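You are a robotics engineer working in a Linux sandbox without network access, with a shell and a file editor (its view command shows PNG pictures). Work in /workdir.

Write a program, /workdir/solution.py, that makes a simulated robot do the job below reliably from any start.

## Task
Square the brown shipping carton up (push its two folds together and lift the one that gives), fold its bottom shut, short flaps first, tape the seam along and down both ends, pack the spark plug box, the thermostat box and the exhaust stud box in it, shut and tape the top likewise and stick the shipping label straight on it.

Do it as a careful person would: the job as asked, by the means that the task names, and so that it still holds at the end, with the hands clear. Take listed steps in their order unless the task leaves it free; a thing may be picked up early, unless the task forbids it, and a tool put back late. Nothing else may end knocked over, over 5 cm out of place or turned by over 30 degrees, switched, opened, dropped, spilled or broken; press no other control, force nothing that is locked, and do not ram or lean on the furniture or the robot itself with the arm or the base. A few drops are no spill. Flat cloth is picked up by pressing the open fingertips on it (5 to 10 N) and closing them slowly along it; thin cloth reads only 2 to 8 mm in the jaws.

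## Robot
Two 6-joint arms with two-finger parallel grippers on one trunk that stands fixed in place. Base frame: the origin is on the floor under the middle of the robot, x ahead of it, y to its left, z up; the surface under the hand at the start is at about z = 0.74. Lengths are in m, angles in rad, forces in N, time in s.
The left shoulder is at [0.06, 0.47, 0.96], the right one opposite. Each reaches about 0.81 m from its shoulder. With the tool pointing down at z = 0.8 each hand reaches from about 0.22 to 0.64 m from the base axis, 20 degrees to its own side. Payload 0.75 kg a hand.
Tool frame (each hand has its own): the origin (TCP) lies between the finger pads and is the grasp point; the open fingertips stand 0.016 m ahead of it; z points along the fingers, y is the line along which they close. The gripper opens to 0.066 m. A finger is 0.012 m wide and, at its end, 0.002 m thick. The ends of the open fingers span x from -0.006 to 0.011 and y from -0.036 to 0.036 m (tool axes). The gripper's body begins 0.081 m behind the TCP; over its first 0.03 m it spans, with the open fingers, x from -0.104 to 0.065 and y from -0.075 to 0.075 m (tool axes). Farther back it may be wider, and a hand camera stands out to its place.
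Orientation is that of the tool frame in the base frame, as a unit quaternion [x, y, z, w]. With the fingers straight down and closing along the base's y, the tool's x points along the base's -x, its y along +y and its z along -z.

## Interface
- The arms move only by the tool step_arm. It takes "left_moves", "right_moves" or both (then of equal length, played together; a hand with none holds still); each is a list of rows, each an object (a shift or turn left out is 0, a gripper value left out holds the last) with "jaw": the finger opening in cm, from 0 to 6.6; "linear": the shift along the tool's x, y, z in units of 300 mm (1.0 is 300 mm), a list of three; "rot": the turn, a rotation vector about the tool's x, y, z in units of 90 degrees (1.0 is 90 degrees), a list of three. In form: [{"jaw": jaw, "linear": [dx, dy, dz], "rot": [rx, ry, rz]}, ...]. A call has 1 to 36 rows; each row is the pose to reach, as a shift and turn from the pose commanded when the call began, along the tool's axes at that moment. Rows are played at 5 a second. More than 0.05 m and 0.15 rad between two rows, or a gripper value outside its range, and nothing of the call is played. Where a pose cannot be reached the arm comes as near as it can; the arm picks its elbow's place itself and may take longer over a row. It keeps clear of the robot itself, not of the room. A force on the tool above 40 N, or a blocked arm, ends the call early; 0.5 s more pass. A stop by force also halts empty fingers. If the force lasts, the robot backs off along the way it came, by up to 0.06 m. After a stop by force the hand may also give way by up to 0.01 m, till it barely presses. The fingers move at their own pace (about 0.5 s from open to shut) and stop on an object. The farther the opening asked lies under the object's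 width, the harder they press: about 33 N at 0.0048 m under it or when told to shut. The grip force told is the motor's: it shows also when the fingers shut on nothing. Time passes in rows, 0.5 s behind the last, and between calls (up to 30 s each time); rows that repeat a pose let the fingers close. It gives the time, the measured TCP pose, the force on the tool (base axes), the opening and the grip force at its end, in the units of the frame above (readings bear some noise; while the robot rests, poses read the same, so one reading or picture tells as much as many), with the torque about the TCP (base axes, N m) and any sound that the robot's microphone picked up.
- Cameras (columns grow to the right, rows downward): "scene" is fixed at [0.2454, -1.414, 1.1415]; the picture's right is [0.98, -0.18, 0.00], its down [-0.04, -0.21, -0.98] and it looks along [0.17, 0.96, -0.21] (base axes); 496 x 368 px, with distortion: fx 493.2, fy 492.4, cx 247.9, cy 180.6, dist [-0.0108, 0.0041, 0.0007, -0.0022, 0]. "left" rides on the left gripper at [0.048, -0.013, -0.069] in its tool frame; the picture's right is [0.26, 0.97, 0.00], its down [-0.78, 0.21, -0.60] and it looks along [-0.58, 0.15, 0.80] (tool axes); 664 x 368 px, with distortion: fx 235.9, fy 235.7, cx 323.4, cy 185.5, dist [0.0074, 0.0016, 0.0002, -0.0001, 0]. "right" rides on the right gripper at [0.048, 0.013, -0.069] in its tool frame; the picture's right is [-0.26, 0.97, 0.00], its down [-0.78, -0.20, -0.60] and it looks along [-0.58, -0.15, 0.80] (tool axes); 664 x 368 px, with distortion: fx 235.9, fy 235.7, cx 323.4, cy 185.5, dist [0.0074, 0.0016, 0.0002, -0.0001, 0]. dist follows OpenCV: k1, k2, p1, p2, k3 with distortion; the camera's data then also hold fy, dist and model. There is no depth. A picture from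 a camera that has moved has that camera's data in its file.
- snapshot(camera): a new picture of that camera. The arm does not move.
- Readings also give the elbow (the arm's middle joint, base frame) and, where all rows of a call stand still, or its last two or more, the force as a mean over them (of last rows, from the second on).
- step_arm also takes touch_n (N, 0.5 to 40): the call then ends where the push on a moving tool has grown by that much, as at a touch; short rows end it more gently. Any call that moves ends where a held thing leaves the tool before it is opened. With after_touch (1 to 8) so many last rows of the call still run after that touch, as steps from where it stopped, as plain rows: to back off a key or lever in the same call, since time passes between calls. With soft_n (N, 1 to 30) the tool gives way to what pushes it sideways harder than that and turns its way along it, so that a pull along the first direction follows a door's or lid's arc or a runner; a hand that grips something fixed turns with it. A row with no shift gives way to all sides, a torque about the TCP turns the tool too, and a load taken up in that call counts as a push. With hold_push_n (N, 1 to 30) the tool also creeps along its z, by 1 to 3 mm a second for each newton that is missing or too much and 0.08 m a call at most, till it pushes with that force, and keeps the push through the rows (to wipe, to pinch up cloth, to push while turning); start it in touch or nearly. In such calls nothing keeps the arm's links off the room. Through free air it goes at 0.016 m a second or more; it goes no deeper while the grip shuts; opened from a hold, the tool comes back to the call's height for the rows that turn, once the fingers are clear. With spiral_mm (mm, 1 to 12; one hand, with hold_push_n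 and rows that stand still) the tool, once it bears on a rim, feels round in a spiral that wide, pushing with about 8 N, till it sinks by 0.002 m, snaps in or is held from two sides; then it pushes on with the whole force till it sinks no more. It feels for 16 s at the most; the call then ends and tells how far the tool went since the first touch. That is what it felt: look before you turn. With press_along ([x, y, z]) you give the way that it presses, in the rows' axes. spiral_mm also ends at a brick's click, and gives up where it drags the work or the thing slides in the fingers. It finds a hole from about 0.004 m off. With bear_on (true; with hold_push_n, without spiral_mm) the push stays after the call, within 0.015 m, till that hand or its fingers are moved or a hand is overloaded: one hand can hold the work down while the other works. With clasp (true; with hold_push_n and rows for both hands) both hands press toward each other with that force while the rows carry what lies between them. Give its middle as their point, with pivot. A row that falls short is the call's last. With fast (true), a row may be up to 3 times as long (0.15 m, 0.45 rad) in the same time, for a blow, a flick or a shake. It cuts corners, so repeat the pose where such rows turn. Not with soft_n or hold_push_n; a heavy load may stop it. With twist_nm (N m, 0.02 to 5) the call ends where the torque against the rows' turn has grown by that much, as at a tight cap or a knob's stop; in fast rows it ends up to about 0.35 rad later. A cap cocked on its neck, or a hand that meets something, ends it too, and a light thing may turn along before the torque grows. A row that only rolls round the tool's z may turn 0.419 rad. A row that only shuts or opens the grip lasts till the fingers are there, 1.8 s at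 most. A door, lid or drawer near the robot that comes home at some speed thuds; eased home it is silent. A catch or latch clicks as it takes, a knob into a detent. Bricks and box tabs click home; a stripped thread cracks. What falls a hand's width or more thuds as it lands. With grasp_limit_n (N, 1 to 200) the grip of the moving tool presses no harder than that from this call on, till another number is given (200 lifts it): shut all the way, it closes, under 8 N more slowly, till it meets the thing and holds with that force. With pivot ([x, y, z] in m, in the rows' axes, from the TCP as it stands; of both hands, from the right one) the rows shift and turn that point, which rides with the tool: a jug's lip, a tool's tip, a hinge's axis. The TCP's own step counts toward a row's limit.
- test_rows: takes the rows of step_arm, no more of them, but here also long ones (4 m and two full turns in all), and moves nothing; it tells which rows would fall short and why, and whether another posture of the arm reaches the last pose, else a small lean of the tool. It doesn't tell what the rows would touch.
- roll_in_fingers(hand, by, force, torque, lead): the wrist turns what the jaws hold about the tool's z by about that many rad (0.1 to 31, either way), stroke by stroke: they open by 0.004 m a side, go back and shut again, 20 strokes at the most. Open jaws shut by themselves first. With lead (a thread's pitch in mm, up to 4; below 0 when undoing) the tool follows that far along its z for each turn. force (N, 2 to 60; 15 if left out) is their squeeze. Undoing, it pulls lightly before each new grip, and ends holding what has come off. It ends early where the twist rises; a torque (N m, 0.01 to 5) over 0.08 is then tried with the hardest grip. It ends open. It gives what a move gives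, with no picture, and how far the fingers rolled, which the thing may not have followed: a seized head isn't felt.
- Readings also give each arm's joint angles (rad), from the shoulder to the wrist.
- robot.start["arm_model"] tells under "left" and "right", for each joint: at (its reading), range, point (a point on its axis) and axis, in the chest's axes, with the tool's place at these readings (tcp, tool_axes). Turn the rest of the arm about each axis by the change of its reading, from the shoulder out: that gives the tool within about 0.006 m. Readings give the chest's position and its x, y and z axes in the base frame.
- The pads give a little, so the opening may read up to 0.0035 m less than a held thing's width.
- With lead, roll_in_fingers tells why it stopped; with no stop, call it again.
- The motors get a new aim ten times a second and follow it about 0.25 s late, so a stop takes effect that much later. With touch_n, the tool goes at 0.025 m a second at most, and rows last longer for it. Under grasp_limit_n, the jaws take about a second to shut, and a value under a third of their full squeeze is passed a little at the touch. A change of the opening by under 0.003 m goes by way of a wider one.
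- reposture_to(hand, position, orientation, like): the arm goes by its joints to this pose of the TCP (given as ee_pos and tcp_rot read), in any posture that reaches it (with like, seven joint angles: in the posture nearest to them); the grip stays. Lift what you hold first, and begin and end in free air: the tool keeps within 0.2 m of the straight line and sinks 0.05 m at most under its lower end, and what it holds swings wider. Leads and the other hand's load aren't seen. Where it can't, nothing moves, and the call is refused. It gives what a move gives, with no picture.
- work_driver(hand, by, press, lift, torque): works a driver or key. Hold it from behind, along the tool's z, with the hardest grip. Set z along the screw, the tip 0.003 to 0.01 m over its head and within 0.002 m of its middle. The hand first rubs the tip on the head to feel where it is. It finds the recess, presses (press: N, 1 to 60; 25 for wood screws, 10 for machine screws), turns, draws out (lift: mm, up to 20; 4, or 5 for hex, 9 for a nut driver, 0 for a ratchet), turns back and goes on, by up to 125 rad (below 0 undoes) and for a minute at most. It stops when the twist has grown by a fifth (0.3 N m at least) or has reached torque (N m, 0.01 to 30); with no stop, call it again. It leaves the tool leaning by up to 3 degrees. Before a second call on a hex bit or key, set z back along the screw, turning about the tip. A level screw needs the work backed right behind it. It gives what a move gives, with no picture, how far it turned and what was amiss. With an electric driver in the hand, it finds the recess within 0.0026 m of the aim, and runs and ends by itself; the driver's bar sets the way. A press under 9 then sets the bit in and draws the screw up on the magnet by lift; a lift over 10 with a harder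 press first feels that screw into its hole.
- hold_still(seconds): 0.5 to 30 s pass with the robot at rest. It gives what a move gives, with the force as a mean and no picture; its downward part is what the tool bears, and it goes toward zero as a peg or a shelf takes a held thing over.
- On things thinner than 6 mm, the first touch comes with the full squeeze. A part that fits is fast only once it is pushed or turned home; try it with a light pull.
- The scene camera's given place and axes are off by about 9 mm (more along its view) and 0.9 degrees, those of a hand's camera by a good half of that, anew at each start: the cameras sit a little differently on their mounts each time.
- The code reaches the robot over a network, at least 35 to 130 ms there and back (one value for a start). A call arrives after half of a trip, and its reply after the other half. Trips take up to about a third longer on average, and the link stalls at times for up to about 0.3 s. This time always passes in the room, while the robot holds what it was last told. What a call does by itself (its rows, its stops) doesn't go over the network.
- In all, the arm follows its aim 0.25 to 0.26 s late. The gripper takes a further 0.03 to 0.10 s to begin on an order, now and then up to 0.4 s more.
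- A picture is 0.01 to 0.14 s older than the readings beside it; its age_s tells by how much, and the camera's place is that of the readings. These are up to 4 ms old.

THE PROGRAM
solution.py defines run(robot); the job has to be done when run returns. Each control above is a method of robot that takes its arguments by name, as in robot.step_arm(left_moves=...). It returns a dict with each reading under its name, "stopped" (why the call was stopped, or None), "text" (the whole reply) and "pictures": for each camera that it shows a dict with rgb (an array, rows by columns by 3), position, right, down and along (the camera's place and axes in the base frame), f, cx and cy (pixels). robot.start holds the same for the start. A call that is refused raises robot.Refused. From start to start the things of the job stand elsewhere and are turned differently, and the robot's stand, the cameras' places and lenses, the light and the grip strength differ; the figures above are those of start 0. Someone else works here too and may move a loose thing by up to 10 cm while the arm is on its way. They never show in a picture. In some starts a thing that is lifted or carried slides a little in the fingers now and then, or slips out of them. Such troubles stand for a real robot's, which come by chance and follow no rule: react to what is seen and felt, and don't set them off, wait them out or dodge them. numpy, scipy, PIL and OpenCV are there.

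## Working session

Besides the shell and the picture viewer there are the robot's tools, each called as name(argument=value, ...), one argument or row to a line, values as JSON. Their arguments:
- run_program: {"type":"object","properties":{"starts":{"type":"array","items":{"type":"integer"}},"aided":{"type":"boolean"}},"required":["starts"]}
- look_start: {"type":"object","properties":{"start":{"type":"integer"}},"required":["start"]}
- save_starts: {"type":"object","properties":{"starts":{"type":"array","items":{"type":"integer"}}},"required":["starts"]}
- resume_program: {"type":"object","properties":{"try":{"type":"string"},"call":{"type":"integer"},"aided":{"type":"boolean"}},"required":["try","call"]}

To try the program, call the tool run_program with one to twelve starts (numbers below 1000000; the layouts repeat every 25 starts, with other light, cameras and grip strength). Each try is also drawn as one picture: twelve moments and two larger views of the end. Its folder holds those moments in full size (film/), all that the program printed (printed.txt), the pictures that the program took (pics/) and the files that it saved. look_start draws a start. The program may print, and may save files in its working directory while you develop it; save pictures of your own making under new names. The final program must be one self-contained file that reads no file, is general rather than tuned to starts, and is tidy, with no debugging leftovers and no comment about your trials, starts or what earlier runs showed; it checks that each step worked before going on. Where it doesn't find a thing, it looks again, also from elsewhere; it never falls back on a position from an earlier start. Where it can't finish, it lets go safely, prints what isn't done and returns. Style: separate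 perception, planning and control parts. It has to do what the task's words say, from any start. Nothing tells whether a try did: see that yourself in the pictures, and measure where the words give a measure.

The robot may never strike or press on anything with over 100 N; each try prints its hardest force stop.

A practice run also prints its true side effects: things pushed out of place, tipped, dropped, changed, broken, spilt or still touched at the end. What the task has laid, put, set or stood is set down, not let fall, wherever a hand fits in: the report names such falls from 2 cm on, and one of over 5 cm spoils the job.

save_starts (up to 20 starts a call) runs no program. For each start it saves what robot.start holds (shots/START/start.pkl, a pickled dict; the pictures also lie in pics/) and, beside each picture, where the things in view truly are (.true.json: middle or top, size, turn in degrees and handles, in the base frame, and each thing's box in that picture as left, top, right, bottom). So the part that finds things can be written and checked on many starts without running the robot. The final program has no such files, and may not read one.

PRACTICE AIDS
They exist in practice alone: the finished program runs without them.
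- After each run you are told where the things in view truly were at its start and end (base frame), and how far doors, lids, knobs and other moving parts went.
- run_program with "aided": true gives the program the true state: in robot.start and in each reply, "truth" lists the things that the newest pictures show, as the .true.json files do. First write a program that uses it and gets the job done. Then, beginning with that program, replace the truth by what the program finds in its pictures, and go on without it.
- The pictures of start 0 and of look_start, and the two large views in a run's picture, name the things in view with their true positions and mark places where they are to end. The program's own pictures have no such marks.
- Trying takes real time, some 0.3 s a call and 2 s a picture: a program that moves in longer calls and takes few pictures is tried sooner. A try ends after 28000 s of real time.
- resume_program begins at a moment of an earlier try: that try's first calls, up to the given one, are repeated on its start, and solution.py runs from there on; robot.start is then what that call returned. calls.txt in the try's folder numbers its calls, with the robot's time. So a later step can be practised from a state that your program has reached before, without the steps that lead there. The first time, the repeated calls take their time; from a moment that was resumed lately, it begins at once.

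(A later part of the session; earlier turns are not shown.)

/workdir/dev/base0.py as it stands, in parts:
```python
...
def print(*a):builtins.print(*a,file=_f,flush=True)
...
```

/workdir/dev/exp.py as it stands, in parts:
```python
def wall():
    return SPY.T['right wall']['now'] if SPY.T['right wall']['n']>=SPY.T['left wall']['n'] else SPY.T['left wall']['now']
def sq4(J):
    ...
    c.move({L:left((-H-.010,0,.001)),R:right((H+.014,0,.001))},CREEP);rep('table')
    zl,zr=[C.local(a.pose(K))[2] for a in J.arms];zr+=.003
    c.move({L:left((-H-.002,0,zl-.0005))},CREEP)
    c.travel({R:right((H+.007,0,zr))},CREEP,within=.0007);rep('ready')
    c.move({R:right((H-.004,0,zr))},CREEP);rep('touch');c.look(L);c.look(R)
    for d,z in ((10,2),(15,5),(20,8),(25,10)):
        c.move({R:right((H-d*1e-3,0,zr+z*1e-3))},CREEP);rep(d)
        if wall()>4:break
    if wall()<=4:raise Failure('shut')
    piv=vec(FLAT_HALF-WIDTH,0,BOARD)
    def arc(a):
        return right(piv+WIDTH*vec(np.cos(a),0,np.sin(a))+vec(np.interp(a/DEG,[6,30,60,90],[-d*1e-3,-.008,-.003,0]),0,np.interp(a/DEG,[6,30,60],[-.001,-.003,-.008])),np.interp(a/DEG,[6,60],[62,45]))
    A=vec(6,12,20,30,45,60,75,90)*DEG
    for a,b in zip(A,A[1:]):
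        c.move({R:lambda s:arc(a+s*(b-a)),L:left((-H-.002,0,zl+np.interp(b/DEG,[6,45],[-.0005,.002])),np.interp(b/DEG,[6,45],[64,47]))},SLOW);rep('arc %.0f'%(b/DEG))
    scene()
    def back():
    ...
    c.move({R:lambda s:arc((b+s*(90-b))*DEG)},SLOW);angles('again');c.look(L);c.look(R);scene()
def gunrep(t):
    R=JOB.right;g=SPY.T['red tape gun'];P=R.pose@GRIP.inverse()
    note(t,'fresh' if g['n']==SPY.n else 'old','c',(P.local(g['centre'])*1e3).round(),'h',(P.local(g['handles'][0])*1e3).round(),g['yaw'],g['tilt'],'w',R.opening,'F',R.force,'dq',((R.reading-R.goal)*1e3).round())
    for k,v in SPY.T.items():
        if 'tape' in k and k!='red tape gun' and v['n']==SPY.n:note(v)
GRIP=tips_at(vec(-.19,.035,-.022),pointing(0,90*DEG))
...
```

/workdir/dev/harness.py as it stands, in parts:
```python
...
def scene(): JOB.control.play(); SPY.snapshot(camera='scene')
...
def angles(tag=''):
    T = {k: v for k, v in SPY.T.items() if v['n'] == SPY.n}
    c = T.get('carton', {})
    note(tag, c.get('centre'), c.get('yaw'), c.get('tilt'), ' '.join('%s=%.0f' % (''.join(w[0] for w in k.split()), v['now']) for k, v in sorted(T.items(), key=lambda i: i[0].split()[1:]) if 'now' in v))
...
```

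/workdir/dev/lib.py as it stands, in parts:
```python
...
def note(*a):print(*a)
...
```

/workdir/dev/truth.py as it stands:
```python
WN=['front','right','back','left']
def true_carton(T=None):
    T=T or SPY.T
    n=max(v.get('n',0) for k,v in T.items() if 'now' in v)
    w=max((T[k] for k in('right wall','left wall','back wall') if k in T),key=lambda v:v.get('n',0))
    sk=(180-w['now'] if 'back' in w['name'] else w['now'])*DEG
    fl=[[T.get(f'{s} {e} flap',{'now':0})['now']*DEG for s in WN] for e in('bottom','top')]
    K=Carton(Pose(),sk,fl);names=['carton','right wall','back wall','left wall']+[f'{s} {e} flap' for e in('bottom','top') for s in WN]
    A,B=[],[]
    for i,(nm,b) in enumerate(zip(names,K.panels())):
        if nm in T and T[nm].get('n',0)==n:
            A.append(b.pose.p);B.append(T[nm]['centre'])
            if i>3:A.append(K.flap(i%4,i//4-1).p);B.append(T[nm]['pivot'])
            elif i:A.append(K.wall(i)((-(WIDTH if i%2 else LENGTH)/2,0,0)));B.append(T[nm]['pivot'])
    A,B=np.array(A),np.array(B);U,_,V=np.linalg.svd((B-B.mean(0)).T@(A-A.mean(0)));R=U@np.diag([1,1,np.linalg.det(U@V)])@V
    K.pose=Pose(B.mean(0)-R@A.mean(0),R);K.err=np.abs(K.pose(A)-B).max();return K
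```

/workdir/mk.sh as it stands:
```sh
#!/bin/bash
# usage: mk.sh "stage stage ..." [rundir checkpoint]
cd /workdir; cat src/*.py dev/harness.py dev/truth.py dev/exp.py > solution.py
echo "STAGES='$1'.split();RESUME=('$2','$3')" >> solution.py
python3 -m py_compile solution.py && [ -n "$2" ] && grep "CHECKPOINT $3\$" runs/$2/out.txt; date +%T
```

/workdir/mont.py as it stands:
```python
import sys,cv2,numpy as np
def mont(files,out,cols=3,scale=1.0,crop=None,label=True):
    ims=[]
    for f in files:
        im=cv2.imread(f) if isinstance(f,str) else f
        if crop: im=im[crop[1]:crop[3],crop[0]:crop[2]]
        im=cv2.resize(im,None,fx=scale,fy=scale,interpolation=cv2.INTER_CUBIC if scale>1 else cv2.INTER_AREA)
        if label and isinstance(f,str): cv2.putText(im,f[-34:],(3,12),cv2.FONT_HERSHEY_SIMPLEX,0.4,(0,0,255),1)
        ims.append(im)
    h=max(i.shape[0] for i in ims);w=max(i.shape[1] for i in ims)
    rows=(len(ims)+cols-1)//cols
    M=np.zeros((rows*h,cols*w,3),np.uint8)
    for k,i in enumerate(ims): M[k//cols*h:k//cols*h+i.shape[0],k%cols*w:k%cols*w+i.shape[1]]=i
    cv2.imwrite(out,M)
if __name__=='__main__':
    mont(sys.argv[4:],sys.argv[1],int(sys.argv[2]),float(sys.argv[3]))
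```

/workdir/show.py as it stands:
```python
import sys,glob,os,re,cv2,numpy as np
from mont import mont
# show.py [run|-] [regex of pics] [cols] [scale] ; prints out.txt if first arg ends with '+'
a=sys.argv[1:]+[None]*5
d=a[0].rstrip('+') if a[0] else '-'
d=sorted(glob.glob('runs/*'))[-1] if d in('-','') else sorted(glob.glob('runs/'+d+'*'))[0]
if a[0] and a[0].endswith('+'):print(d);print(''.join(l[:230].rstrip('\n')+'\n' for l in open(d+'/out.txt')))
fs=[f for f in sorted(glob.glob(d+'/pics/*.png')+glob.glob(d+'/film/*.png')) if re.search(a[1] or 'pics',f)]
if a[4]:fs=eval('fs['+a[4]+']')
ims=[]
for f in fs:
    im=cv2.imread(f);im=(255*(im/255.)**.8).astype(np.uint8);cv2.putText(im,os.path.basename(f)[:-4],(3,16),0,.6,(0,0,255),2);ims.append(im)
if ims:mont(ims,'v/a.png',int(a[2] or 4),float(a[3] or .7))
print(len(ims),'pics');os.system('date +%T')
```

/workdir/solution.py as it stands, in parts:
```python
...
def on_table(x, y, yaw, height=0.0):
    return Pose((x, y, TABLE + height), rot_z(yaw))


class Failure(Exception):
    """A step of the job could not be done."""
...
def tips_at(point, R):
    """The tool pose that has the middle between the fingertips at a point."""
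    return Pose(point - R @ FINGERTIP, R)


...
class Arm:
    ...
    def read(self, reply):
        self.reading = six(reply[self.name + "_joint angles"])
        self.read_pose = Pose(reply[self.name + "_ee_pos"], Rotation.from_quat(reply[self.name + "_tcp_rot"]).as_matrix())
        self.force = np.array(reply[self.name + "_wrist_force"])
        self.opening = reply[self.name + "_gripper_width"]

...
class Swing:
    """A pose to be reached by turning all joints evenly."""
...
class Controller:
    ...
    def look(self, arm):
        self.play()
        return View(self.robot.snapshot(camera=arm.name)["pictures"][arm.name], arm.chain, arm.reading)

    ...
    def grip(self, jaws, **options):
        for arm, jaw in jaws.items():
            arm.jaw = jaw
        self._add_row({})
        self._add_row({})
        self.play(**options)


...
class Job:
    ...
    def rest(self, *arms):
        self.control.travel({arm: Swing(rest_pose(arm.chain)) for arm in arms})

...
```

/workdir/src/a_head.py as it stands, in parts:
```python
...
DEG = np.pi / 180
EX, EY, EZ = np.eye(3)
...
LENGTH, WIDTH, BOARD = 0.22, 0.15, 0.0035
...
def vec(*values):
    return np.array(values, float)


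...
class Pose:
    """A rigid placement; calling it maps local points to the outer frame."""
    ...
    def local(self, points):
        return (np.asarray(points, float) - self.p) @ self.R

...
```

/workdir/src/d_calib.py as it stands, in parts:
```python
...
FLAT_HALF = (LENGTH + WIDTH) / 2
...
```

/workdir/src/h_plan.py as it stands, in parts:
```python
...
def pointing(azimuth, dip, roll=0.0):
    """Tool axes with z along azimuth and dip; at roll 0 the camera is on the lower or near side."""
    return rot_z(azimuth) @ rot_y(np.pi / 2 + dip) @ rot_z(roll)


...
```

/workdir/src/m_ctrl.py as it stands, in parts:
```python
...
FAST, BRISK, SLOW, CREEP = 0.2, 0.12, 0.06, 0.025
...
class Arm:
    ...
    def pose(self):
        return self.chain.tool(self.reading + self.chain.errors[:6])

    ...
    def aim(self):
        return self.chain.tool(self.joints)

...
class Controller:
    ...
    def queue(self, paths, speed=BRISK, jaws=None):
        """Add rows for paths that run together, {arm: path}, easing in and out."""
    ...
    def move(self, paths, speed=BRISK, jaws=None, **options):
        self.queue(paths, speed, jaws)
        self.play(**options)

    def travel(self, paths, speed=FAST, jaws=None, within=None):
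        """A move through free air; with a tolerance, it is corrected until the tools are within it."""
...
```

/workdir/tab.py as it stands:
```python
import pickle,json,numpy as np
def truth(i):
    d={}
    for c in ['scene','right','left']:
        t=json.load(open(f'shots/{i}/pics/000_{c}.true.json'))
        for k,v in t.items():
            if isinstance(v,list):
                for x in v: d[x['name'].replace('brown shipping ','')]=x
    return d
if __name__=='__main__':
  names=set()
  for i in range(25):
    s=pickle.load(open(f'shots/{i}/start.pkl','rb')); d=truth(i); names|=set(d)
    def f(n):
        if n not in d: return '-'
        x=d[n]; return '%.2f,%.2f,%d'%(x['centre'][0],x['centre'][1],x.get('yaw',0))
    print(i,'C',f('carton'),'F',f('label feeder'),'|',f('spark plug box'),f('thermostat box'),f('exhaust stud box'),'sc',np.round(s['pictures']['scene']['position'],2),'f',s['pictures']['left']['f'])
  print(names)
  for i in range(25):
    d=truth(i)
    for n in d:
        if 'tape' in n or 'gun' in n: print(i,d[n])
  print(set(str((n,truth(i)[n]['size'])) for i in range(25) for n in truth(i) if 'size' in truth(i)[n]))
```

```bash
cd /workdir && cat >> dev/exp.py <<'EOF'
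def over3(J):
    c=J.control;L,R=J.arms;C=J.C;az=C.yaw;K=vec(-.001,0,.016);piv=vec(FLAT_HALF-WIDTH,0,BOARD)
    def right(p,dip):
        RR=pointing(az+np.pi,dip*DEG);return Pose(C(p)-RR@K,RR)
    def edge(a):return piv+WIDTH*vec(np.cos(a),0,np.sin(a))
    c.queue({R:lambda s:right(edge((90-30*s)*DEG)+vec(.003,0,.002)*s-.008*(1-s)*EZ,45)},SLOW)
    c.move({R:right(edge(60*DEG)+vec(.07,0,.0),45)},SLOW);angles('free')
    def fork(a,dip,above,shift=0):
        RR=pointing(az+np.pi,dip*DEG,-90*DEG);up=vec(.004,-.034*np.sign(-RR[2,1]),.016)
        drop=.068*np.cos(dip*DEG)-.004-BOARD
        low=edge(a)+vec(-drop/np.tan(a)+BOARD/np.sin(a),0,0)
        return Pose(C(low+vec(shift-.068*np.sin(dip*DEG),0,BOARD+above))-RR@up,RR),up
    P,up=fork(45*DEG,45,.006)
    def rep(t):angles(t);note('   ',(C.local(R.pose(up))*1e3).round(),((R.pose.p-R.aim.p)@C.R*1e3).round(),(R.force@C.R).round(),(L.force@C.R).round())
    c.travel({R:P+C.R@vec(.11,0,.0)},BRISK,jaws={R:.066});scene()
    c.move({R:P,L:Pose(L.aim(K)-pointing(az,40*DEG)@K+.002*EZ,pointing(az,40*DEG))},SLOW);rep('fork');scene()
    A=vec(45,70,90,105,116)
    for a,b in zip(A,A[1:]):
        c.move({R:lambda s:fork((a+s*(b-a))*DEG,np.interp(a+s*(b-a),[45,116],[45,57]),.005)[0]},SLOW);rep(b)
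    scene()
    c.move({R:R.aim-.013*EZ},CREEP);rep('press')
    c.move({L:L.aim-.1*L.aim.R[:,2]},SLOW);rep('left off')
    p0=C.local(R.aim(up));p1=vec(0,0,.003)
    def down(s):
        RR=pointing(az+np.pi,(57+33*s**.7)*DEG,-90*DEG);return Pose(C(p0+(p1-p0)*s)-RR@up,RR)
    for k in range(4):c.move({R:lambda s:down((k+s)/4)},SLOW);rep('down')
    scene()
    for k in range(3):c.move({R:R.aim+.06*EZ},SLOW);rep('up')
    scene();SPY.hold_still(seconds=10);angles()
EOF
./mk.sh "sq4 over3" 010_start14 sq4 && Q=1 python3 dev/dry.py; python3 tab.py | head -25 | cut -c1-110
```

```text
[85 151s] CHECKPOINT sq4
22:29:13
 in reach
    raise Failure(f"the {self.name} arm cannot reach {np.round(pose.p, 3)}")
sol.Failure: the right arm cannot reach [ 0.451 -0.321  0.867]

if hasattr(JOB, name) else lambda: globals()[name](JOB))()
  File "/workdir/solution.py", line 970, in <lambda>
    (getattr(JOB, name) if hasattr(JOB, name) else lambda: globals()[name](JOB))()
  File "/workdir/solution.py", line 1074, in over3
    c.travel({R:P+C.R@vec(.11,0,.0)},BRISK,jaws={R:.066});scene()
  File "/workdir/solution.py", line 861, in travel
    self.move(paths, speed, jaws)
  File "/workdir/solution.py", line 856, in move
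    self.queue(paths, speed, jaws)
  File "/workdir/solution.py", line 813, in queue
    joints = np.array([track(share) for share in shares])
  File "/workdir/solution.py", line 760, in <lambda>
    return lambda share: self.reach(path(share), np.sign(first[4]))
  File "/workdir/solution.py", line 765, in reach
    raise Failure(f"the {self.name} arm cannot reach {np.round(pose.p, 3)}")
sol.Failure: the right arm cannot reach [ 0.451 -0.321  0.867]

86 [  52   35  116  134   19 -150] [   3   27   98   45   75 -126]
0 C 0.44,-0.21,-77 F 0.61,0.01,-63 | 0.34,0.03,40 0.35,0.18,-137 0.53,0.16,66 sc [ 0.25 -1.41  1.14] f 235.9
1 C 0.47,-0.11,-109 F 0.57,0.13,-90 | 0.41,0.09,157 0.31,0.18,69 0.44,0.20,131 sc [-0.23  0.54  1.19] f 235.9
2 C 0.42,-0.08,-101 F 0.66,0.10,-66 | 0.55,0.28,171 0.35,0.17,173 0.49,0.12,145 sc [0.12 0.78 1.17] f 235.9
3 C - F - | 0.47,0.07,150 0.37,0.21,140 0.58,0.05,-68 sc [0.11 1.15 1.08] f 235.9
4 C 0.48,-0.17,-87 F 0.57,0.13,-90 | 0.45,0.23,-10 0.55,-0.02,-78 0.44,0.06,-145 sc [-0.01 -1.18  1.19] f 235.
5 C 0.38,-0.13,-70 F - | 0.46,0.07,153 0.30,0.12,37 0.44,0.21,-33 sc [ 0.12 -0.95  1.18] f 235.9
6 C 0.44,-0.25,-129 F 0.58,-0.04,-70 | 0.41,-0.04,-76 0.45,0.09,-90 0.38,0.20,91 sc [-0.01 -0.3   2.11] f 235.
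7 C 0.38,-0.14,-87 F 0.56,0.14,-89 | 0.35,0.10,-70 0.42,0.20,133 0.59,-0.05,-95 sc [-0.06 -0.1   2.07] f 235.9
8 C 0.35,-0.06,-91 F - | 0.33,0.17,22 0.45,0.13,-173 0.45,0.30,-9 sc [ 0.02 -0.84  1.27] f 235.9
9 C - F - | 0.41,0.10,18 0.40,0.28,118 0.50,0.11,32 sc [ 0.37 -0.7   1.56] f 235.9
10 C 0.28,-0.17,-86 F 0.62,0.00,-92 | 0.44,0.00,32 0.35,0.22,39 0.31,0.01,-75 sc [ 0.09 -0.17  1.85] f 235.9
11 C 0.36,-0.14,-63 F - | 0.31,0.11,92 0.37,0.27,39 0.40,0.06,11 sc [ 0.12 -0.86  1.28] f 235.9
12 C 0.34,-0.15,-61 F 0.58,0.16,-89 | 0.56,0.02,13 0.47,0.19,-84 0.41,0.06,167 sc [ 0.09 -0.91  1.1 ] f 235.9
13 C 0.41,-0.11,-58 F - | 0.43,0.26,-136 0.34,0.10,37 0.49,0.10,47 sc [ 0.22 -0.93  1.16] f 235.9
14 C 0.38,-0.10,-72 F - | 0.41,0.13,-172 0.34,0.24,-13 0.56,0.06,36 sc [ 0.07 -0.84  1.13] f 235.9
15 C 0.39,-0.14,-109 F 0.53,0.06,-90 | 0.39,0.22,22 0.29,0.26,175 0.37,0.05,-131 sc [0.09 0.11 1.76] f 235.9
16 C 0.39,-0.14,-95 F 0.57,0.13,-90 | 0.40,0.22,12 0.30,0.08,145 0.45,0.01,71 sc [0.12 0.74 1.26] f 235.9
17 C 0.51,-0.04,-85 F 0.62,0.22,-93 | 0.31,0.12,139 0.35,0.35,-165 0.47,0.13,-38 sc [ 0.12 -0.75  1.29] f 235.
18 C 0.39,-0.10,-81 F - | 0.31,0.13,-174 0.46,0.28,-110 0.45,0.12,39 sc [-0.01 -1.24  1.21] f 235.9
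19 C 0.38,-0.13,-104 F - | 0.56,-0.03,11 0.33,0.22,-18 0.30,0.05,-148 sc [ 0.1  -0.95  1.1 ] f 235.9
20 C 0.39,-0.12,-90 F 0.57,0.13,-90 | 0.38,0.03,-97 0.31,0.23,28 0.39,0.16,-167 sc [-0.   -0.23  2.11] f 235.9
21 C 0.40,-0.24,-69 F 0.55,0.05,-115 | 0.33,-0.01,-57 0.40,0.11,29 0.36,0.21,84 sc [ 0.09 -0.95  1.05] f 235.9
22 C - F 0.64,0.11,-110 | 0.33,-0.00,-92 0.43,0.04,0 0.33,-0.17,59 sc [ 0.11 -0.97  1.09] f 235.9
23 C - F 0.50,0.33,-68 | 0.36,0.24,179 0.32,0.38,-68 0.47,0.14,150 sc [ 0.32 -0.8   1.25] f 235.9
24 C 0.47,-0.16,-89 F - | 0.37,0.08,50 0.49,0.18,134 0.50,0.05,110 sc [0.06 0.91 1.68] f 235.9
```

```bash
cd /workdir && sed -i 's/DEG,-90\*DEG)/DEG,90*DEG)/g' dev/exp.py && ./mk.sh "sq4 over3" 010_start14 sq4 && Q=1 python3 dev/dry.py
```

```text
[85 151s] CHECKPOINT sq4
22:29:22
ck over3 107
38s] cpu 0.2
[107 38s] CHECKPOINT over3

86 [  52   35  116  134   19 -150] [   3   27   98   45   75 -126]
87 [  52   35  116  134   19 -150] [  1  33  97  45  73 -40]
89 [  51   37  120  146   29 -163] [ 16  30 102  52  63 -34]
91 [  51   37  120  146   29 -163] [ 21  25 101  48  62 -23]
92 [  51   37  120  146   29 -163] [ 28  24  98  44  60 -14]
93 [  51   37  120  146   29 -163] [33 25 96 41 57 -8]
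94 [  51   37  120  146   29 -163] [36 26 94 39 55 -4]
96 [  51   37  120  146   29 -163] [36 28 95 40 54 -5]
97 [  45   19  137  136   30 -158] [36 28 95 40 54 -5]
98 [  45   19  137  136   30 -158] [39 29 93 24 53  7]
99 [  45   19  137  136   30 -158] [40 32 93 15 51 13]
100 [  45   19  137  136   30 -158] [41 35 93  7 50 18]
101 [  45   19  137  136   30 -158] [42 39 92  0 49 23]
103 [  45   19  137  136   30 -158] [42 32 91  0 57 23]
104 [  45   19  137  136   30 -158] [42 26 88  0 66 23]
105 [  45   19  137  136   30 -158] [42 23 82  0 75 23]
```

resume_program(
  try="010_start14",
  call=85,
  aided=true,
)

```text
start 14: the program ran to its end; ended at 168 s after 11 calls; force stops 1, the hardest at 40 N; side effects: pc carton right is still touched; pc carton back is still touched; pc carton left is still touched; picture: runs/018_start14/film.png
truly, at the start (base frame, m): brown shipping carton middle [0.38, -0.102, 0.742], turned -72.0 degrees; spark plug box middle [0.412, 0.134, 0.76], turned -172.0 degrees; brown shipping carton inside top [0.338, -0.117, 0.818], turned -72.0 degrees; thermostat box middle [0.337, 0.244, 0.76], turned -13.0 degrees; exhaust stud box middle [0.561, 0.061, 0.755], turned 36.0 degrees; shipping label middle [0.55, 0.197, 0.815], turned -88.0 degrees; brown shipping carton left wall middle [0.369, -0.069, 0.748], turned to 2.0 degrees (shut 90.0, open 0.0); brown shipping carton left bottom flap middle [0.288, -0.096, 0.748], turned to 0.0 degrees (shut 90.0, open 0.0); brown shipping carton front bottom flap middle [0.296, -0.131, 0.742], turned to 0.0 degrees (shut 90.0, open 0.0); brown shipping carton left top flap middle [0.449, -0.042, 0.748], turned to 0.0 degrees (shut 90.0, open 0.0); brown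 shipping carton front top flap middle [0.464, -0.074, 0.742], turned to 0.0 degrees (shut 90.0, open 0.0); brown shipping carton back wall middle [0.427, -0.245, 0.751], turned to 178.0 degrees (shut 90.0, open 0.0); brown shipping carton back bottom flap middle [0.343, -0.273, 0.751], turned to 0.0 degrees (shut 90.0, open 0.0); brown shipping carton back top flap middle [0.512, -0.216, 0.751], turned to 0.0 degrees (shut 90.0, open 0.0); brown shipping carton right wall middle [0.439, -0.278, 0.744], turned to 2.0 degrees (shut 90.0, open 0.0); brown shipping carton right bottom flap middle [0.358, -0.305, 0.744], turned to -0.0 degrees (shut 90.0, open 0.0)
truly, at the end (base frame, m): brown shipping carton middle [0.377, -0.06, 0.766], turned -67.0 degrees; spark plug box middle [0.412, 0.134, 0.76], turned -172.0 degrees; brown shipping carton inside top [0.329, -0.062, 0.841], turned -67.0 degrees; thermostat box middle [0.337, 0.244, 0.76], turned -13.0 degrees; shipping label middle [0.55, 0.197, 0.815], turned -88.0 degrees; brown shipping carton right wall middle [0.431, -0.189, 0.86], turned to 52.9 degrees (shut 90.0, open 0.0); brown shipping carton left wall middle [0.346, 0.012, 0.813], turned to 52.9 degrees (shut 90.0, open 0.0); brown shipping carton back wall middle [0.401, -0.116, 0.906], turned to 127.1 degrees (shut 90.0, open 0.0); brown shipping carton right top flap middle [0.509, -0.155, 0.86], turned to -0.0 degrees (shut 90.0, open 0.0); brown shipping carton right bottom flap middle [0.353, -0.222, 0.86], turned to -0.0 degrees (shut 90.0, open 0.0); brown shipping carton left bottom flap middle [0.268, -0.021, 0.813], turned to 0.0 degrees (shut 90.0, open 0.0); brown shipping carton back top flap middle [0.482, -0.082, 0.906], turned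 to 0.0 degrees (shut 90.0, open 0.0); brown shipping carton left top flap middle [0.425, 0.045, 0.813], turned to 0.0 degrees (shut 90.0, open 0.0); brown shipping carton back bottom flap middle [0.319, -0.151, 0.906], turned to 0.0 degrees (shut 90.0, open 0.0); brown shipping carton front bottom flap middle [0.295, -0.095, 0.767], turned to 0.8 degrees (shut 90.0, open 0.0); brown shipping carton front top flap middle [0.459, -0.025, 0.767], turned to 1.1 degrees (shut 90.0, open 0.0)
truly, parts that move: brown shipping carton left wall turns from 90 (shut) to 0 (open) degrees: 2 at the start, 2 to 91.5 on the way, 52.9 at the end; brown shipping carton left bottom flap turns from 90 (shut) to 0 (open) degrees: 0 at the start, 0 to 0 on the way, 0 at the end; brown shipping carton front bottom flap turns from 90 (shut) to 0 (open) degrees: 0 at the start, 0 to 0.8 on the way, 0.8 at the end; brown shipping carton left top flap turns from 90 (shut) to 0 (open) degrees: 0 at the start, 0 to 0 on the way, 0 at the end; brown shipping carton front top flap turns from 90 (shut) to 0 (open) degrees: 0 at the start, 0 to 1.1 on the way, 1.1 at the end; brown shipping carton back wall turns from 90 (shut) to 0 (open) degrees: 178 at the start, 88.5 to 178 on the way, 127.1 at the end; brown shipping carton back bottom flap turns from 90 (shut) to 0 (open) degrees: 0 at the start, 0 to 0 on the way, 0 at the end; brown shipping carton back top flap turns from 90 (shut) to 0 (open) degrees: 0 at the start, 0 to 0 on the way, 0 at the end
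row 3 (right hand): the force on the tool passed its limit at 40 N (the readings are from after the stop); the commanded pose is now the measured one
```

```bash
cd /workdir && python3 show.py -+ 'pics.*scene' 3 0.9
```

```text
22:30:46
runs/018_start14
[86 155s] free [0.365, -0.065, 0.744] -72.0 1 lbf=0 fbf=1 bbf=0 rbf=-0 ltf=0 ftf=0 btf=0 rtf=-0 lw=41 bw=139 rw=41
[89 163s] fork [0.365, -0.065, 0.742] -72.0 0 lbf=0 fbf=1 bbf=0 rbf=-0 ltf=0 ftf=0 btf=0 rtf=-0 lw=46 bw=134 rw=46
[89 163s]     [ 60.  -2. 118.] [ 3. -2. -1.] [ 2. 13. -6.] [4. 0. 6.]
[91 165s] 70.0 [0.368, -0.064, 0.755] -71.0 7 lbf=0 fbf=1 bbf=0 rbf=-0 ltf=0 ftf=0 btf=0 rtf=-0 lw=52 bw=128 rw=52
[91 165s]     [ 38.   5. 156.] [13.  5.  4.] [10.  0. -3.] [-2.  1.  9.]
[92 167s] 90.0 [0.374, -0.061, 0.765] -68.0 12 lbf=0 fbf=1 bbf=0 rbf=-0 ltf=0 ftf=0 btf=0 rtf=-0 lw=54 bw=126 rw=54
[92 167s]     [ 21.  16. 176.] [37. 16. 16.] [ 29. -11.  10.] [-8. -0. 12.]
[93 168s] !! stopped in row 3 (right hand) the force on the tool passed its limit at 40 N (the readings are from after the stop); the commanded pose is now the measured one
[93 168s] Traceback (most recent call last):
  File "solution.py", line 970, in run
    (getattr(JOB, name) if hasattr(JOB, name) else lambda: globals()[name](JOB))()
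  File "solution.py", line 970, in <lambda>
    (getattr(JOB, name) if hasattr(JOB, name) else lambda: globals()[name](JOB))()
  File "solution.py", line 1078, in over3
    c.move({R:lambda s:fork((a+s*(b-a))*DEG,np.interp(a+s*(b-a),[45,116],[45,57]),.005)[0]},SLOW);rep(b)
  File "solution.py", line 857, in move
    self.play(**options)
  File "solution.py", line 853, in play
    raise Blocked(trouble)
<run_path>.Blocked: stopped in row 3 (right hand): the force on the tool passed its limit at 40 N (the readings are from after the stop); the commanded pose is now the measured one


3 pics
```

View /workdir/v/a.png

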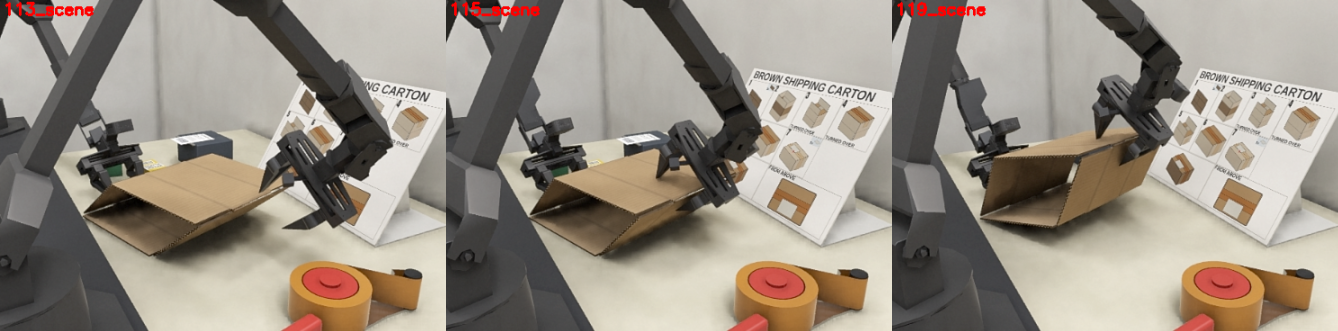

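```bash
cd /workdir && python3 - <<'EOF'
import re
s=open('dev/exp.py').read()
open('dev/old1.py','w').write(s)
s=s[:s.index('def sq4')]+s[s.index('def gunrep'):s.index('def over3')]
s+='''
def sq5(J):
    c=J.control;L,R=J.arms;C=J.C=J.calibration.carton;az=C.yaw;K=vec(-.001,0,.016);W=.04
    sg=np.sign(pointing(az+np.pi,1,90*DEG)[2,1]);up=vec(.004,sg*(W/2+.001),.016);lo=vec(.004,-sg*W/2,.016)
    def right(p,dip=78,pt=lo):
        RR=pointing(az+np.pi,dip*DEG,90*DEG);return Pose(C(p)-RR@pt,RR)
    def left(p,dip=64):
        RL=pointing(az,dip*DEG);return Pose(C(p)-RL@K,RL)
    def rep(t):note(t,(C.local(L.pose(K))*1e3).round(1),(C.local(R.pose(lo))*1e3).round(1),(C.local(R.pose(up))*1e3).round(),*[(a.force@C.R).round() for a in J.arms],'wall',wall(),(C.local(SPY.T['carton']['centre'])*1e3).round(),SPY.T['carton']['yaw'])
    H=FLAT_HALF
    c.travel({L:Swing(left((-H-.012,0,.1))),R:Swing(right((H+.014,0,.12)))},jaws={L:0.06,R:W})
    c.travel({L:left((-H-.012,0,.015)),R:right((H+.014,0,.015))},BRISK,within=.001)
    c.move({L:left((-H-.010,0,.001)),R:right((H+.014,0,-.003))},CREEP);rep('table')
    zl,zr=C.local(L.pose(K))[2],C.local(R.pose(lo))[2]+.0068
    c.move({L:left((-H-.002,0,zl-.0005))},CREEP)
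    c.travel({R:right((H+.007,0,zr))},CREEP,within=.0007);rep('ready')
    c.move({R:right((H-.004,0,zr))},CREEP);rep('touch')
    for d,z in ((10,2),(15,5),(20,8),(25,10)):
        c.move({R:right((H-d*1e-3,0,zr+z*1e-3))},CREEP);rep(d)
        if wall()>4:break
    if wall()<=4:raise Failure('shut')
    piv=vec(FLAT_HALF-WIDTH,0,BOARD)
    def notch(a):return piv+WIDTH*vec(np.cos(a*DEG),0,np.sin(a*DEG))+vec(np.interp(a,[6,30,60,90],[-d*1e-3,-.008,-.003,0]),0,np.interp(a,[6,30,60],[-.001,-.003,-.006]))
    def arc(a):return right(notch(a),np.interp(a,[6,60],[78,55]))
    A=vec(6,20,45,75,100,116)
    for a,b in zip(A,A[1:]):
        c.move({R:lambda s:arc(a+s*(b-a)),L:left((-H-.002,0,zl+np.interp(b,[6,45,100],[-.0005,.002,.003])),np.interp(b,[6,45,100],[64,47,41]))},SLOW);rep('arc %.0f'%b)
    scene()
    c.move({R:lambda s:right(notch(116),55+s*43)},SLOW);rep('press');scene()
    c.move({L:L.aim-.1*L.aim.R[:,2]},SLOW);rep('left off')
    p0=C.local(R.aim(up));p1=vec(-.01,0,.003)
    for k in range(4):c.move({R:right(p0+(p1-p0)*(k+1)/4,100,up)},SLOW);rep('down')
    scene()
    for k in range(3):c.move({R:R.aim+.06*EZ},SLOW);rep('up')
    scene();SPY.hold_still(seconds=10);angles()
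'''
open('dev/exp.py','w').write(s)
EOF
./mk.sh "calibrate sq5" 006_start14 calibrate; sed -i "s/if wall()<=4:raise/if wall()<=4 and SPY.t>50:raise/" solution.py; Q=1 python3 dev/dry.py
```

```text
[31 56s] CHECKPOINT calibrate
22:31:15
ck sq5 60
60 52s] cpu 0.3
[60 52s] CHECKPOINT sq5

32 [ 55  28  95  13  33 -26] [ 11  21  97  13  64 -13]
33 [ 55  38  97  20  21 -33] [ 11  33 101  16  48 -18]
34 [ 55  40  96  21  20 -35] [ 11  35 101  17  46 -19]
35 [ 56  41  94  20  21 -33] [ 11  35 101  17  46 -19]
36 [ 56  41  94  20  21 -33] [ 12  34 102  17  47 -18]
37 [ 56  41  94  20  21 -33] [ 14  34 102  17  46 -16]
38 [ 56  41  94  20  21 -33] [ 15  34 102  17  46 -16]
39 [ 56  41  94  20  21 -33] [ 15  33 102  17  46 -15]
40 [ 56  41  94  20  21 -33] [ 16  33 102  17  47 -14]
41 [ 56  41  94  20  21 -33] [ 17  33 102  17  47 -13]
42 [ 55  40  99  42  13 -56] [ 14  28 101  22  54 -19]
43 [  54   40  106  123   15 -137] [ 12  24  99  32  64 -23]
44 [  53   41  108  135   19 -150] [ 17  21  98  39  67 -19]
45 [  53   41  109  141   23 -156] [ 26  21  97  40  63 -12]
46 [  53   41  109  141   23 -156] [31 24 96 41 59 -9]
48 [  53   41  109  141   23 -156] [49 32 77 -7 75 33]
50 [  49   23  128  134   24 -152] [49 32 77 -7 75 33]
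51 [  49   23  128  134   24 -152] [48 34 80 -9 71 33]
52 [  49   23  128  134   24 -152] [ 47  35  84 -10  65  33]
53 [  49   23  128  134   24 -152] [ 45  37  87 -10  60  32]
54 [  49   23  128  134   24 -152] [ 43  40  90 -11  55  32]
56 [  49   23  128  134   24 -152] [ 43  33  89 -10  63  30]
57 [  49   23  128  134   24 -152] [ 43  28  85 -10  71  29]
58 [  49   23  128  134   24 -152] [43 24 79 -9 81 27]
```

resume_program(
  try="006_start14",
  call=31,
  aided=true,
)

```text
start 14: the program ran to its end; ended at 78 s after 19 calls; force stops 0; side effects: pc carton is still touched; picture: runs/019_start14/film.png
truly, at the start (base frame, m): brown shipping carton middle [0.38, -0.102, 0.742], turned -72.0 degrees; spark plug box middle [0.412, 0.134, 0.76], turned -172.0 degrees; brown shipping carton inside top [0.338, -0.117, 0.818], turned -72.0 degrees; thermostat box middle [0.337, 0.244, 0.76], turned -13.0 degrees; exhaust stud box middle [0.561, 0.061, 0.755], turned 36.0 degrees; shipping label middle [0.55, 0.197, 0.815], turned -88.0 degrees; brown shipping carton left wall middle [0.369, -0.069, 0.748], turned to 2.0 degrees (shut 90.0, open 0.0); brown shipping carton left bottom flap middle [0.288, -0.096, 0.748], turned to 0.0 degrees (shut 90.0, open 0.0); brown shipping carton front bottom flap middle [0.296, -0.131, 0.742], turned to 0.0 degrees (shut 90.0, open 0.0); brown shipping carton left top flap middle [0.449, -0.042, 0.748], turned to 0.0 degrees (shut 90.0, open 0.0); brown shipping carton front top flap middle [0.464, -0.074, 0.742], turned to 0.0 degrees (shut 90.0, open 0.0); brown shipping carton back wall middle [0.427, -0.245, 0.751], turned to 178.0 degrees (shut 90.0, open 0.0); brown shipping carton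 back bottom flap middle [0.343, -0.273, 0.751], turned to 0.0 degrees (shut 90.0, open 0.0); brown shipping carton back top flap middle [0.512, -0.216, 0.751], turned to 0.0 degrees (shut 90.0, open 0.0); brown shipping carton right wall middle [0.439, -0.278, 0.744], turned to 2.0 degrees (shut 90.0, open 0.0); brown shipping carton right bottom flap middle [0.358, -0.305, 0.744], turned to -0.0 degrees (shut 90.0, open 0.0)
truly, at the end (base frame, m): brown shipping carton middle [0.38, -0.102, 0.746], turned -72.0 degrees; spark plug box middle [0.412, 0.134, 0.76], turned -172.0 degrees; brown shipping carton inside top [0.338, -0.119, 0.822], turned -72.0 degrees; thermostat box middle [0.337, 0.244, 0.76], turned -13.0 degrees; exhaust stud box middle [0.561, 0.061, 0.755], turned 36.0 degrees; shipping label middle [0.55, 0.197, 0.815], turned -88.0 degrees; brown shipping carton right wall middle [0.438, -0.278, 0.742], turned to 2.0 degrees (shut 90.0, open 0.0); brown shipping carton back wall middle [0.427, -0.245, 0.749], turned to 178.0 degrees (shut 90.0, open 0.0); brown shipping carton left wall middle [0.369, -0.069, 0.753], turned to 2.0 degrees (shut 90.0, open 0.0); brown shipping carton right top flap middle [0.519, -0.251, 0.742], turned to 0.0 degrees (shut 90.0, open 0.0); brown shipping carton right bottom flap middle [0.358, -0.305, 0.742], turned to 0.0 degrees (shut 90.0, open 0.0); brown shipping carton back top flap middle [0.512, -0.217, 0.749], turned to 0.0 degrees (shut 90.0, open 0.0); brown shipping carton left top flap middle [0.449, -0.042, 0.753], turned to 0.0 degrees (shut 90.0, open 0.0); brown shipping carton back bottom flap middle [0.343, -0.273, 0.749], turned to 0.0 degrees (shut 90.0, open 0.0); brown shipping carton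 left bottom flap middle [0.288, -0.096, 0.753], turned to 0.0 degrees (shut 90.0, open 0.0); brown shipping carton front top flap middle [0.464, -0.074, 0.746], turned to -0.0 degrees (shut 90.0, open 0.0)
truly, parts that move: brown shipping carton left wall turns from 90 (shut) to 0 (open) degrees: 2 at the start, 2 to 2 on the way, 2 at the end; brown shipping carton left bottom flap turns from 90 (shut) to 0 (open) degrees: 0 at the start, 0 to 0 on the way, 0 at the end; brown shipping carton front bottom flap turns from 90 (shut) to 0 (open) degrees: 0 at the start, 0 to 0 on the way, 0 at the end; brown shipping carton left top flap turns from 90 (shut) to 0 (open) degrees: 0 at the start, 0 to 0 on the way, 0 at the end; brown shipping carton front top flap turns from 90 (shut) to 0 (open) degrees: 0 at the start, 0 to 0 on the way, -0 at the end; brown shipping carton back wall turns from 90 (shut) to 0 (open) degrees: 178 at the start, 178 to 178 on the way, 178 at the end; brown shipping carton back bottom flap turns from 90 (shut) to 0 (open) degrees: 0 at the start, 0 to 0 on the way, 0 at the end; brown shipping carton back top flap turns from 90 (shut) to 0 (open) degrees: 0 at the start, 0 to 0 on the way, 0 at the end
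", line 1040, in sq5
    if wall()<=4 and SPY.t>50:raise Failure('shut')
                              ^^^^^^^^^^^^^^^^^^^^^
<run_path>.Failure: shut
```

```bash
cd /workdir && python3 show.py -+ 'pics.*scene' 4 0.9
```

```text
22:32:47
runs/019_start14
[37 68s] table [-194.8    0.4    5.5] [198.2  -2.   -0.1] [158.  -2.   8.] [-16.  -5.  12.] [ 0. -8. 15.] wall 2.0 [-76.  -1.   5.] -72.0
[42 73s] ready [-186.5    1.4    6.4] [189.4   0.8   7.2] [149.   0.  16.] [-11.  -3.   3.] [ -0. -13.   3.] wall 2.0 [-76.  -1.   5.] -72.0
[43 74s] touch [-186.7    1.4    6.3] [185.6   1.    7.1] [145.   1.  16.] [-10.  -3.   4.] [ 4. 12. -8.] wall 2.0 [-76.  -1.   5.] -72.0
[44 75s] 10 [-187.     1.2    6.1] [176.2   1.2   9.5] [136.   1.  18.] [-10.  -2.   3.] [ 1. 16. -8.] wall 2.0 [-76.  -1.   6.] -72.0
[45 76s] 15 [-187.     1.2    6.1] [171.    0.5  11.7] [131.   0.  20.] [-9. -3.  3.] [ 1. 14. -8.] wall 2.0 [-76.  -1.   6.] -72.0
[46 77s] 20 [-186.7    1.3    5.7] [165.4  -0.1  14.5] [125.  -0.  23.] [-8. -2.  5.] [ 1. 11. -9.] wall 2.0 [-76.  -1.   6.] -72.0
[47 78s] 25 [-186.6    0.7    5.7] [161.5   0.7  17.4] [121.   1.  26.] [-7. -2.  3.] [  1.  13. -10.] wall 2.0 [-76.  -1.   6.] -72.0
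[47 78s] Traceback (most recent call last):
  File "solution.py", line 970, in run
    (getattr(JOB, name) if hasattr(JOB, name) else lambda: globals()[name](JOB))()
  File "solution.py", line 970, in <lambda>
    (getattr(JOB, name) if hasattr(JOB, name) else lambda: globals()[name](JOB))()
  File "solution.py", line 1040, in sq5
    if wall()<=4 and SPY.t>50:raise Failure('shut')
<run_path>.Failure: shut


1 pics
```

View /workdir/v/a.png

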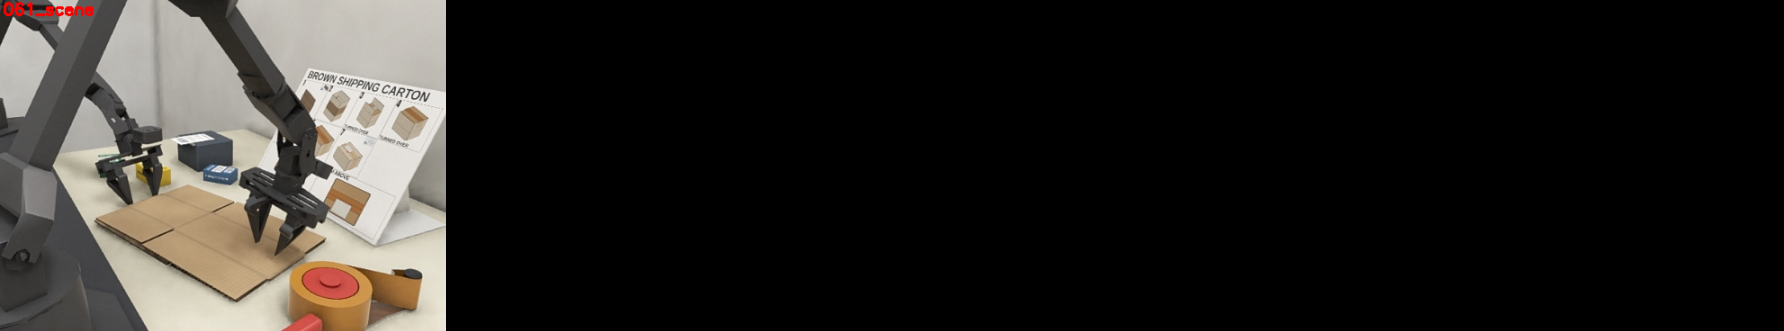

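```bash
cd /workdir && sed -i 's/W=.04$/W=.055/; s/dip=78,pt=lo/dip=69,pt=lo/; s/\[78,55\]/[69,55]/; s/def left(p,dip=64)/def left(p,dip=67)/; s/\[64,47,41\]/[67,47,41]/; s/\[2\]+.0068/[2]+.008/; s/p1=vec(-.01,0,.003)/p1=vec(-.02,0,.003)/' dev/exp.py && cat >> dev/exp.py <<'EOF'
def guntest(J):
    global GRIP
    c=J.control;L,R=J.arms
    c.travel({a:a.aim+.05*EZ for a in J.arms});J.rest(L,R)
    for x,z,d in ((-.176,-.023,70),(-.168,-.022,55),(-.184,-.025,85)):
        c.travel({R:Swing(Pose((.42,-.49,1.0),pointing(0,100*DEG)))},jaws={R:.04});c.look(R);g=SPY.T['red tape gun']
        G=on_table(*g['centre'][:2],g['yaw']*DEG,.029)@Pose((.1425,-.053,0));GRIP=tips_at(vec(x,.035,z),pointing(0,d*DEG))
        P=G@GRIP;note(x,z,d)
        c.travel({R:P-.06*P.R[:,2]});c.travel({R:P},SLOW,within=.001);c.grip({R:0});gunrep('shut')
        c.move({R:R.aim+.12*EZ},SLOW);scene();c.look(R);gunrep('up');SPY.hold_still(seconds=6);gunrep('later')
        c.move({R:P},SLOW);c.grip({R:.04});gunrep('back');c.move({R:P-.06*P.R[:,2]})
EOF
./mk.sh "calibrate sq5 guntest" 006_start14 calibrate; sed -i "s/if wall()<=4:raise/if wall()<=4 and SPY.t>50:raise/" solution.py; python3 dev/dry.py
```

```text
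[31 56s] CHECKPOINT calibrate
22:34:06
ck sq5 60
 in reach
    raise Failure(f"the {self.name} arm cannot reach {np.round(pose.p, 3)}")
sol.Failure: the right arm cannot reach [ 0.369 -0.51   0.771]

da: globals()[name](JOB))()
  File "/workdir/solution.py", line 970, in <lambda>
    (getattr(JOB, name) if hasattr(JOB, name) else lambda: globals()[name](JOB))()
  File "/workdir/solution.py", line 1063, in guntest
    c.travel({R:P-.06*P.R[:,2]});c.travel({R:P},SLOW,within=.001);c.grip({R:0});gunrep('shut')
  File "/workdir/solution.py", line 861, in travel
    self.move(paths, speed, jaws)
  File "/workdir/solution.py", line 856, in move
    self.queue(paths, speed, jaws)
  File "/workdir/solution.py", line 813, in queue
    joints = np.array([track(share) for share in shares])
  File "/workdir/solution.py", line 760, in <lambda>
    return lambda share: self.reach(path(share), np.sign(first[4]))
  File "/workdir/solution.py", line 765, in reach
    raise Failure(f"the {self.name} arm cannot reach {np.round(pose.p, 3)}")
sol.Failure: the right arm cannot reach [ 0.369 -0.51   0.771]
```

```bash
cd /workdir && sed -i 's/(-.168,-.022,55)/(-.172,-.023,63)/' dev/exp.py; ./mk.sh "calibrate sq5 guntest" 006_start14 calibrate; sed -i "s/if wall()<=4:raise/if wall()<=4 and SPY.t>50:raise/" solution.py; Q=1 python3 dev/dry.py | tail -26; python3 -c "
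exec(open('dev/lib.py').read());print(RC.low/DEG,RC.high/DEG)"
```

```text
[31 56s] CHECKPOINT calibrate
22:36:49
61 [  49   14  127  115   19 -132] [44 23 72 -9 90 26]
62 [  8 -20 110   0  84  -3] [  8 -20 110   0  84  -3]
63 [  8 -20 110   0  84  -3] [-3  8 92 -1 90 -3]
65 [  8 -20 110   0  84  -3] [-14   2 146  29  17 -51]
66 [  8 -20 110   0  84  -3] [-12  17 143  74   8 -94]
67 [  8 -20 110   0  84  -3] [-12  17 143  74   8 -94]
68 [  8 -20 110   0  84  -3] [-12  -7 138  14  32 -33]
72 [  8 -20 110   0  84  -3] [-12  17 143  74   8 -94]
73 [  8 -20 110   0  84  -3] [-12  17 143  74   8 -94]
74 [  8 -20 110   0  84  -3] [-14   2 146  29  17 -51]
75 [  8 -20 110   0  84  -3] [-3  8 92 -1 90 -3]
77 [  8 -20 110   0  84  -3] [-17   1 151  74  12 -98]
78 [  8 -20 110   0  84  -3] [ -14   18  146  129   14 -152]
79 [  8 -20 110   0  84  -3] [ -14   18  146  129   14 -152]
80 [  8 -20 110   0  84  -3] [-14  -9 142  27  24 -46]
84 [  8 -20 110   0  84  -3] [ -14   18  146  129   14 -152]
85 [  8 -20 110   0  84  -3] [ -14   18  146  129   14 -152]
86 [  8 -20 110   0  84  -3] [-17   1 151  74  12 -98]
87 [  8 -20 110   0  84  -3] [-3  8 92 -1 90 -3]
89 [  8 -20 110   0  84  -3] [ -9   7 133   3  35 -21]
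90 [  8 -20 110   0  84  -3] [ -9  19 133   4  23 -22]
91 [  8 -20 110   0  84  -3] [ -9  19 133   4  23 -22]
92 [  8 -20 110   0  84  -3] [ -9  -1 128   2  48 -20]
96 [  8 -20 110   0  84  -3] [ -9  19 133   4  23 -22]
97 [  8 -20 110   0  84  -3] [ -9  19 133   4  23 -22]
98 [  8 -20 110   0  84  -3] [ -9   7 133   3  35 -21]
[-167.5518  -96.5514    9.4486 -167.5518  -97.5518 -167.5518] [167.5518  62.5515 170.5518 167.5518 118.5513 167.5518]
```

resume_program(
  try="006_start14",
  call=31,
  aided=true,
)

```text
start 14: the program ran to its end; ended at 91 s after 23 calls; force stops 1, the hardest at 40 N; side effects: pc carton right is still touched; pc carton back is still touched; pc carton left is still touched; picture: runs/020_start14/film.png
truly, at the start (base frame, m): brown shipping carton middle [0.38, -0.102, 0.742], turned -72.0 degrees; spark plug box middle [0.412, 0.134, 0.76], turned -172.0 degrees; brown shipping carton inside top [0.338, -0.117, 0.818], turned -72.0 degrees; thermostat box middle [0.337, 0.244, 0.76], turned -13.0 degrees; exhaust stud box middle [0.561, 0.061, 0.755], turned 36.0 degrees; shipping label middle [0.55, 0.197, 0.815], turned -88.0 degrees; brown shipping carton left wall middle [0.369, -0.069, 0.748], turned to 2.0 degrees (shut 90.0, open 0.0); brown shipping carton left bottom flap middle [0.288, -0.096, 0.748], turned to 0.0 degrees (shut 90.0, open 0.0); brown shipping carton front bottom flap middle [0.296, -0.131, 0.742], turned to 0.0 degrees (shut 90.0, open 0.0); brown shipping carton left top flap middle [0.449, -0.042, 0.748], turned to 0.0 degrees (shut 90.0, open 0.0); brown shipping carton front top flap middle [0.464, -0.074, 0.742], turned to 0.0 degrees (shut 90.0, open 0.0); brown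 shipping carton back wall middle [0.427, -0.245, 0.751], turned to 178.0 degrees (shut 90.0, open 0.0); brown shipping carton back bottom flap middle [0.343, -0.273, 0.751], turned to 0.0 degrees (shut 90.0, open 0.0); brown shipping carton back top flap middle [0.512, -0.216, 0.751], turned to 0.0 degrees (shut 90.0, open 0.0); brown shipping carton right wall middle [0.439, -0.278, 0.744], turned to 2.0 degrees (shut 90.0, open 0.0); brown shipping carton right bottom flap middle [0.358, -0.305, 0.744], turned to -0.0 degrees (shut 90.0, open 0.0)
truly, at the end (base frame, m): brown shipping carton middle [0.391, -0.102, 0.742], turned -70.0 degrees; brown shipping carton inside top [0.349, -0.118, 0.819], turned -70.0 degrees; exhaust stud box middle [0.561, 0.061, 0.755], turned 36.0 degrees; brown shipping carton left wall middle [0.349, 0.012, 0.818], turned to 97.6 degrees (shut 90.0, open 0.0); brown shipping carton back wall middle [0.384, -0.083, 0.894], turned to 82.4 degrees (shut 90.0, open 0.0); brown shipping carton left bottom flap middle [0.269, -0.017, 0.818], turned to 0.0 degrees (shut 90.0, open 0.0); brown shipping carton left top flap middle [0.428, 0.042, 0.818], turned to 0.0 degrees (shut 90.0, open 0.0); brown shipping carton right wall middle [0.427, -0.197, 0.818], turned to 97.6 degrees (shut 90.0, open 0.0); brown shipping carton back top flap middle [0.467, -0.052, 0.894], turned to 0.0 degrees (shut 90.0, open 0.0); brown shipping carton right top flap middle [0.506, -0.168, 0.818], turned to -0.0 degrees (shut 90.0, open 0.0); brown shipping carton back bottom flap middle [0.301, -0.114, 0.894], turned to 0.0 degrees (shut 90.0, open 0.0); brown shipping carton right bottom flap middle [0.347, -0.227, 0.818], turned to -0.0 degrees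 (shut 90.0, open 0.0); brown shipping carton front bottom flap middle [0.308, -0.133, 0.742], turned to 0.2 degrees (shut 90.0, open 0.0); brown shipping carton front top flap middle [0.474, -0.071, 0.742], turned to 0.7 degrees (shut 90.0, open 0.0); label feeder middle [0.583, 0.198, 0.777], turned -88.0 degrees; leaflet middle [0.745, -0.161, 0.873], turned -92.0 degrees
truly, parts that move: brown shipping carton left wall turns from 90 (shut) to 0 (open) degrees: 2 at the start, 2 to 97.7 on the way, 97.6 at the end; brown shipping carton left bottom flap turns from 90 (shut) to 0 (open) degrees: 0 at the start, 0 to 0 on the way, 0 at the end; brown shipping carton front bottom flap turns from 90 (shut) to 0 (open) degrees: 0 at the start, 0 to 0.2 on the way, 0.2 at the end; brown shipping carton left top flap turns from 90 (shut) to 0 (open) degrees: 0 at the start, 0 to 0 on the way, 0 at the end; brown shipping carton front top flap turns from 90 (shut) to 0 (open) degrees: 0 at the start, 0 to 0.7 on the way, 0.7 at the end; brown shipping carton back wall turns from 90 (shut) to 0 (open) degrees: 178 at the start, 82.3 to 178 on the way, 82.4 at the end; brown shipping carton back bottom flap turns from 90 (shut) to 0 (open) degrees: 0 at the start, 0 to 0 on the way, 0 at the end; brown shipping carton back top flap turns from 90 (shut) to 0 (open) degrees: 0 at the start, 0 to 0 on the way, 0 at the end
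row 5 (right hand): the force on the tool passed its limit at 40 N (the readings are from after the stop); the commanded pose is now the measured one
```

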